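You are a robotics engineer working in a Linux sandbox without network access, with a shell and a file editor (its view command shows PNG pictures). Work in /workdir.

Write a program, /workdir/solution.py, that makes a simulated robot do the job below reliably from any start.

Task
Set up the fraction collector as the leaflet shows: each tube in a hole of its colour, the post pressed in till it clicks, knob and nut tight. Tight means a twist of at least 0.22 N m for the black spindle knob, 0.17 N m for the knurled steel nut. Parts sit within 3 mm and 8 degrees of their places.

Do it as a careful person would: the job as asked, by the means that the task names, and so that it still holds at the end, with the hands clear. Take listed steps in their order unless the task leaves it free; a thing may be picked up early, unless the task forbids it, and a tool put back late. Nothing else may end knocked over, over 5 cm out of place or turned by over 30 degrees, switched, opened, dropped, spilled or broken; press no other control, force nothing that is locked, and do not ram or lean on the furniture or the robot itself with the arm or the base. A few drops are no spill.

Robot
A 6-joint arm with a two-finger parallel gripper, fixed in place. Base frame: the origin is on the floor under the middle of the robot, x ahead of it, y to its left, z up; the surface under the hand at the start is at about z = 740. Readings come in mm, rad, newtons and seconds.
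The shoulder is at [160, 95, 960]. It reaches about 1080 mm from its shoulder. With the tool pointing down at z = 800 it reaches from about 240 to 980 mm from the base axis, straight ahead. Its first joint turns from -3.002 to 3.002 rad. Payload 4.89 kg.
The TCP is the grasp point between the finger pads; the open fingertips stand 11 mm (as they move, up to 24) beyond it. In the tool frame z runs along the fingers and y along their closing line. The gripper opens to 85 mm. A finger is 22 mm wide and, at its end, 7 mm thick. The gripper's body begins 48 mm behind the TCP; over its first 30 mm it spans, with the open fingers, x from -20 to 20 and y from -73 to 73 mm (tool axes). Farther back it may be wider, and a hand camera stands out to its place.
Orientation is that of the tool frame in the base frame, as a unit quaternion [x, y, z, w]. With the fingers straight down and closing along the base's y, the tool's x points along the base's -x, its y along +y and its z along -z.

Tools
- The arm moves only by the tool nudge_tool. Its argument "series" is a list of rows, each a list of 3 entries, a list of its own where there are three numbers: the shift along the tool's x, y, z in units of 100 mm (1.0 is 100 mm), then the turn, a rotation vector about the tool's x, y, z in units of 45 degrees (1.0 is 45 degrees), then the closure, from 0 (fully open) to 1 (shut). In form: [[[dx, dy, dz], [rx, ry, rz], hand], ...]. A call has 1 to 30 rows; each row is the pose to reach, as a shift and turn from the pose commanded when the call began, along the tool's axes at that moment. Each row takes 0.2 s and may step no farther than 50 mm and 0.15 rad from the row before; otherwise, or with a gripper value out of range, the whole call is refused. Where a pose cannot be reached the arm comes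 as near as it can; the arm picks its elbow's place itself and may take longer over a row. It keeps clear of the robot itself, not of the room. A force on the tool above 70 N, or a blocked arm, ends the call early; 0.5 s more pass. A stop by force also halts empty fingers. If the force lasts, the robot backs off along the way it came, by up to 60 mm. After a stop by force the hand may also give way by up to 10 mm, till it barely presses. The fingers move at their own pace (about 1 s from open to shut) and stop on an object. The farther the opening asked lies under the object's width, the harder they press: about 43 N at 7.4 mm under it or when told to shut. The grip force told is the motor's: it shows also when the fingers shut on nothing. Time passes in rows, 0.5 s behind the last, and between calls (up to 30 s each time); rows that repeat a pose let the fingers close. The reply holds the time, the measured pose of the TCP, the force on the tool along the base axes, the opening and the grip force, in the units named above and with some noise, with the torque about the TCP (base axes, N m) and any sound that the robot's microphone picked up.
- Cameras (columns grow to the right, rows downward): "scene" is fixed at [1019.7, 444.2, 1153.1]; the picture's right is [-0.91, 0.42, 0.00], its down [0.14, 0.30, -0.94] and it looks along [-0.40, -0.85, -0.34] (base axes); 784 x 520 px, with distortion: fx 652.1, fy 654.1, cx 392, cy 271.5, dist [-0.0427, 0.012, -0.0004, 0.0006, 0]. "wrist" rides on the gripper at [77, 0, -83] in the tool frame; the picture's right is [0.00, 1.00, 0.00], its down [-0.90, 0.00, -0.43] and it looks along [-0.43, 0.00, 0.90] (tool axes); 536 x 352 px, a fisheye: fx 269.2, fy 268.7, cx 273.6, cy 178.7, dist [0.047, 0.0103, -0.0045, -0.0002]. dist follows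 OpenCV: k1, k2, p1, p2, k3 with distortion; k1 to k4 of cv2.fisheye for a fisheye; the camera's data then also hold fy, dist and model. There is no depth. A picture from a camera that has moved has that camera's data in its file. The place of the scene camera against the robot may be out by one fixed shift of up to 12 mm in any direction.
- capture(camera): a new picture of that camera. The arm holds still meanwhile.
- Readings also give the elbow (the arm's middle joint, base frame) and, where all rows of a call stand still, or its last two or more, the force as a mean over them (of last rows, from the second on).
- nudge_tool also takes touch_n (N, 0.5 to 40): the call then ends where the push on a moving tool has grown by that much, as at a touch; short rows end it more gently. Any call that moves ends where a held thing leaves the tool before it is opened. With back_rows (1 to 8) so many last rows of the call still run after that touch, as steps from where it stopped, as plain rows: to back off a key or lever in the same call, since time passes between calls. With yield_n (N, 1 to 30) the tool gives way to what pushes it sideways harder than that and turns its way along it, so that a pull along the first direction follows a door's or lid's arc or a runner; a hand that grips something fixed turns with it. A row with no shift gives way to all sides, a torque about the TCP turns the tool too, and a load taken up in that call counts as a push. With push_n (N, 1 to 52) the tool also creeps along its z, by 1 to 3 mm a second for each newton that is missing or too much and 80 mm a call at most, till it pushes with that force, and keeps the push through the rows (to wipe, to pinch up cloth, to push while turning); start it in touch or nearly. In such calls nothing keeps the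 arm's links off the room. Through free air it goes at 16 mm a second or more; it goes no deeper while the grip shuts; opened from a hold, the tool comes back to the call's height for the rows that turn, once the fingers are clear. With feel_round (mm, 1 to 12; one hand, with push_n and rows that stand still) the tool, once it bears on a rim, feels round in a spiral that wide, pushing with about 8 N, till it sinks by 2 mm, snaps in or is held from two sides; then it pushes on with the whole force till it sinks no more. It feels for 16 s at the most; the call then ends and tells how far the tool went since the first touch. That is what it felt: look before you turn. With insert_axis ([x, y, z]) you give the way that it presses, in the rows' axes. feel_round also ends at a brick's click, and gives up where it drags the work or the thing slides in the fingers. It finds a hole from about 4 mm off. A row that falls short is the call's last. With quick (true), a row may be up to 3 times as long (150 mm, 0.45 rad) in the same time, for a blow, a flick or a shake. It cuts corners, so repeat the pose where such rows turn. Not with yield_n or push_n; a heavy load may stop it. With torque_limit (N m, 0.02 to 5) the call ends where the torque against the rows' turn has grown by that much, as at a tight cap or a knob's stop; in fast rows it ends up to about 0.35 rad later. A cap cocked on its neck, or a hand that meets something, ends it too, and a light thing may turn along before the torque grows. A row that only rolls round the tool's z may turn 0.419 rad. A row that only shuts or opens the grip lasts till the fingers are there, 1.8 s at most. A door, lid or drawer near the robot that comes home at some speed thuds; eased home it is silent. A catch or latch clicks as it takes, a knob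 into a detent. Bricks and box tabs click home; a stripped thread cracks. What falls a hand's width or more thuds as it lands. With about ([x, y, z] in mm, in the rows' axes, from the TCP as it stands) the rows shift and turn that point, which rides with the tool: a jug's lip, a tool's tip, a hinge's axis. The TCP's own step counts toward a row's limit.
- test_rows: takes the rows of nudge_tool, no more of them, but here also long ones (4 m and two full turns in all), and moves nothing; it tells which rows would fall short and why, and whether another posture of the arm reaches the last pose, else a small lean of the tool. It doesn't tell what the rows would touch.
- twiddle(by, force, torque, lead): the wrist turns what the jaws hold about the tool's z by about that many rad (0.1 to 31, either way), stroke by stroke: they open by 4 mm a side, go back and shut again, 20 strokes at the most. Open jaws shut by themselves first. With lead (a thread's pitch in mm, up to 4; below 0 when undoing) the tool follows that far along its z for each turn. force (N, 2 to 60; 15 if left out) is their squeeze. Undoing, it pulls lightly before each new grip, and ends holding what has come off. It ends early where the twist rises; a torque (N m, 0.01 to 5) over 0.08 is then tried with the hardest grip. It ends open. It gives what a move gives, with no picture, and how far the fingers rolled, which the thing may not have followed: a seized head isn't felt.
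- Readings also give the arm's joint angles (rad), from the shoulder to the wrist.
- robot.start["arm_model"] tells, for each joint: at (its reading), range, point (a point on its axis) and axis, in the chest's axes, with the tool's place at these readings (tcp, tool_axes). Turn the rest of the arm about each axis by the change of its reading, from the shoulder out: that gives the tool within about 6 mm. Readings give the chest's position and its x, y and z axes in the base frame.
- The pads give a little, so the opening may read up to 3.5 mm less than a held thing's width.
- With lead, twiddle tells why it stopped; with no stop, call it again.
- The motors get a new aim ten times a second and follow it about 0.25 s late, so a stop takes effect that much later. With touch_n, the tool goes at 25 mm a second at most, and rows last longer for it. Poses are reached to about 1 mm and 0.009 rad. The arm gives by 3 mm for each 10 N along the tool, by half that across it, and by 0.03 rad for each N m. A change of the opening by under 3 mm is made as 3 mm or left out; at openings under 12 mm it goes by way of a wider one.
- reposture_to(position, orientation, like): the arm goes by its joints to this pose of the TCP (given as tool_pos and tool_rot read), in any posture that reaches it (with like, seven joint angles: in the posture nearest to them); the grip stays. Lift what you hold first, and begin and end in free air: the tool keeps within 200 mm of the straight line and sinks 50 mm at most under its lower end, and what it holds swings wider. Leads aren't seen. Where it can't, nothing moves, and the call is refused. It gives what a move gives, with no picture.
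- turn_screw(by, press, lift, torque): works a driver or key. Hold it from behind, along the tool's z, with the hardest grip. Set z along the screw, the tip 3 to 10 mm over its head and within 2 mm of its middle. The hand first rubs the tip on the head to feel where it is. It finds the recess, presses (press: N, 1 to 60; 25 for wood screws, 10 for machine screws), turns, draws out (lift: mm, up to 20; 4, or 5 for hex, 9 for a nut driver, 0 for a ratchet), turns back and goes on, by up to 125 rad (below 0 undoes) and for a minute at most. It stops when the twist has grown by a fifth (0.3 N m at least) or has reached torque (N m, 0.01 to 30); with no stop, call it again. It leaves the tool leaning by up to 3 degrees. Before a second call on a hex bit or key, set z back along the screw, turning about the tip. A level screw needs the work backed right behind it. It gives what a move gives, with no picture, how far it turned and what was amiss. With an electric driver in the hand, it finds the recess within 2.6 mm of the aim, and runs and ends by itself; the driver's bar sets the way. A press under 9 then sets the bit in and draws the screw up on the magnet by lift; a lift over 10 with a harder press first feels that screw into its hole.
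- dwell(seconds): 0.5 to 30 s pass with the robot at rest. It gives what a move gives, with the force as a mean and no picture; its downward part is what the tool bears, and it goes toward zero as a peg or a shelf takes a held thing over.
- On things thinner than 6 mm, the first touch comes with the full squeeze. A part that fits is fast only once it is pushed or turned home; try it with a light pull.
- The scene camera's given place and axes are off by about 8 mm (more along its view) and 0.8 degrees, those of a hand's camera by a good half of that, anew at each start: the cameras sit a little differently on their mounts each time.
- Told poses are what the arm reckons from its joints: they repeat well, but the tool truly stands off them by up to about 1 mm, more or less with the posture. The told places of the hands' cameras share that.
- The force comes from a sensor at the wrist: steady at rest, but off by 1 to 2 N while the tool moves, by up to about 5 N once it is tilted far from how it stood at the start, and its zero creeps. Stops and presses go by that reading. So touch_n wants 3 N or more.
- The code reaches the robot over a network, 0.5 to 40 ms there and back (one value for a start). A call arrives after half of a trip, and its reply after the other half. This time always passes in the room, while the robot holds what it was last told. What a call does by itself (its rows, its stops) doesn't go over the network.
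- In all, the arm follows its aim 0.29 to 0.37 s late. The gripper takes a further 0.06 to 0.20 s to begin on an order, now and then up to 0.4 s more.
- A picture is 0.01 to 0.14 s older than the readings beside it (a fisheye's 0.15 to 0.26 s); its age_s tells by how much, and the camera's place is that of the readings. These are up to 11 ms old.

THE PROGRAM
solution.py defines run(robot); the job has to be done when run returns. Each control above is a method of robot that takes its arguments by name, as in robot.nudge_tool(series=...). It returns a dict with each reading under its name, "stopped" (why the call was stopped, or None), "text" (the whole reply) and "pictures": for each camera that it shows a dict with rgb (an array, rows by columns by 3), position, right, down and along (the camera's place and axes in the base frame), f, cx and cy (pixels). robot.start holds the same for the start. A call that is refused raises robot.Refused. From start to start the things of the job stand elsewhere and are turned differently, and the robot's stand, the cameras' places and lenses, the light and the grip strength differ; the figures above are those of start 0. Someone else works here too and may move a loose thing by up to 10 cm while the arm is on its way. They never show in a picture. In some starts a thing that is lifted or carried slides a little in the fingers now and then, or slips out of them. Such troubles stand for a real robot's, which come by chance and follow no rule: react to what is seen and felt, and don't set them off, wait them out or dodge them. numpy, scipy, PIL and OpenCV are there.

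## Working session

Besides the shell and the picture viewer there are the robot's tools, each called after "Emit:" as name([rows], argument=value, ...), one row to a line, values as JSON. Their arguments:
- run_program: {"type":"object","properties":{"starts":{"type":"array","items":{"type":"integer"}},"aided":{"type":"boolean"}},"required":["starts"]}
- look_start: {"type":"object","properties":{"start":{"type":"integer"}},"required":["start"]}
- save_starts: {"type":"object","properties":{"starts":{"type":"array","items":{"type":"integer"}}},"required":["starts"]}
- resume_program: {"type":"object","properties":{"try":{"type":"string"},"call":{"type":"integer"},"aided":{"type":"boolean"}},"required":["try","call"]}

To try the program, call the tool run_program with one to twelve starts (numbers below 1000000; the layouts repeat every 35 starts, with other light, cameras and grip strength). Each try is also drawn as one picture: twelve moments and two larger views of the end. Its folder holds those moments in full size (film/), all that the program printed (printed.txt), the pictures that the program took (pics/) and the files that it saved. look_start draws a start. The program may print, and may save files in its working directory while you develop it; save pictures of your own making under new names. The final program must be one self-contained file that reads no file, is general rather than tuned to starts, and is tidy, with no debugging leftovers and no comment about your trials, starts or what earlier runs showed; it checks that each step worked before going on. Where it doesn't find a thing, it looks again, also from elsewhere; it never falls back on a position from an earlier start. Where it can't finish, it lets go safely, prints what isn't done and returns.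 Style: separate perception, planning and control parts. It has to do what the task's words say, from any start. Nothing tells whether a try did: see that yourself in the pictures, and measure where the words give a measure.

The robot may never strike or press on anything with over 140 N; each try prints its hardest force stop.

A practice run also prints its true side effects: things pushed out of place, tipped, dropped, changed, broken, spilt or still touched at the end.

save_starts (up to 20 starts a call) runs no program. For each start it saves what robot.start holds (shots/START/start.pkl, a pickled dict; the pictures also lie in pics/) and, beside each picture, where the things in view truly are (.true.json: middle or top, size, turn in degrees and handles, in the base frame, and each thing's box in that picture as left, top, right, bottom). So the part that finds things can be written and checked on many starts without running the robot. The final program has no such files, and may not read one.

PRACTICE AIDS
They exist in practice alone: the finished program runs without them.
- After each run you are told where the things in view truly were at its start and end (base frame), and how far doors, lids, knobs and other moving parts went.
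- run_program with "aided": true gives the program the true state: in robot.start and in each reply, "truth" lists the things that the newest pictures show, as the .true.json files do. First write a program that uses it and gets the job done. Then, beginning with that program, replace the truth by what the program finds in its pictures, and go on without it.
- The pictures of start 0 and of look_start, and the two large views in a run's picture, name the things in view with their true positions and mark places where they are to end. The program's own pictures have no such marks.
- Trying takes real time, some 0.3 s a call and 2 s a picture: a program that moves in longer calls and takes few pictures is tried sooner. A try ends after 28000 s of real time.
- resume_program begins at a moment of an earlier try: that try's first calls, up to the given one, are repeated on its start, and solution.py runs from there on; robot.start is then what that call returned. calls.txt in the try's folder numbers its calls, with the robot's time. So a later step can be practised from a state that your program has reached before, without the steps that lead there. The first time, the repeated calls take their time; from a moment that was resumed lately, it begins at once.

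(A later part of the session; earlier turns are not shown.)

View /tmp/s.png

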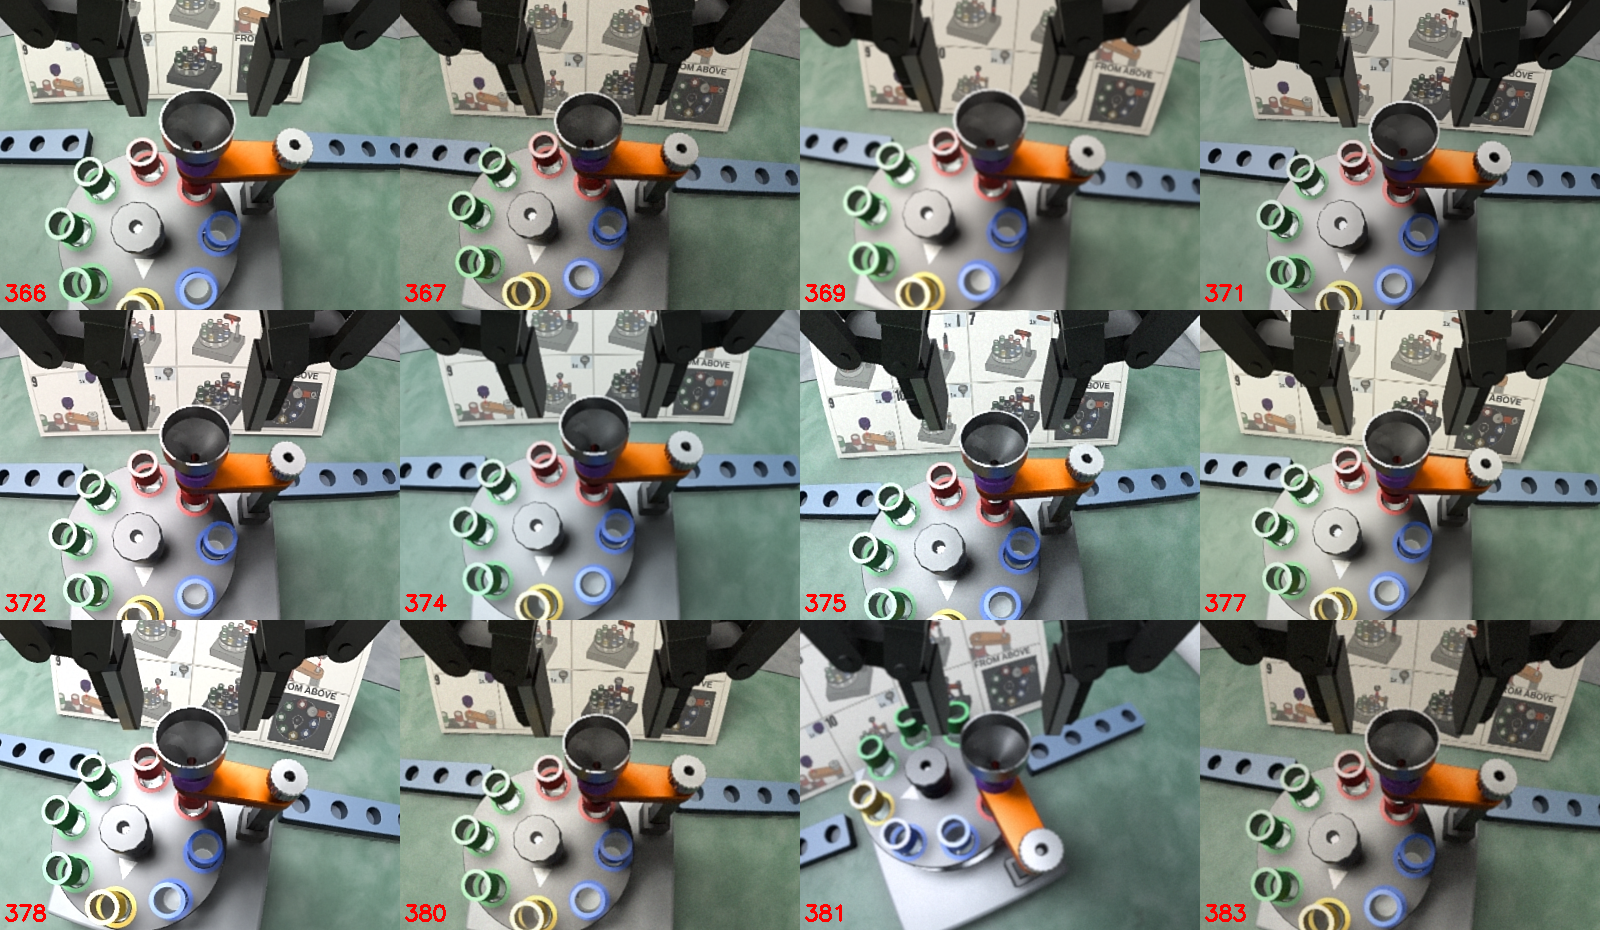

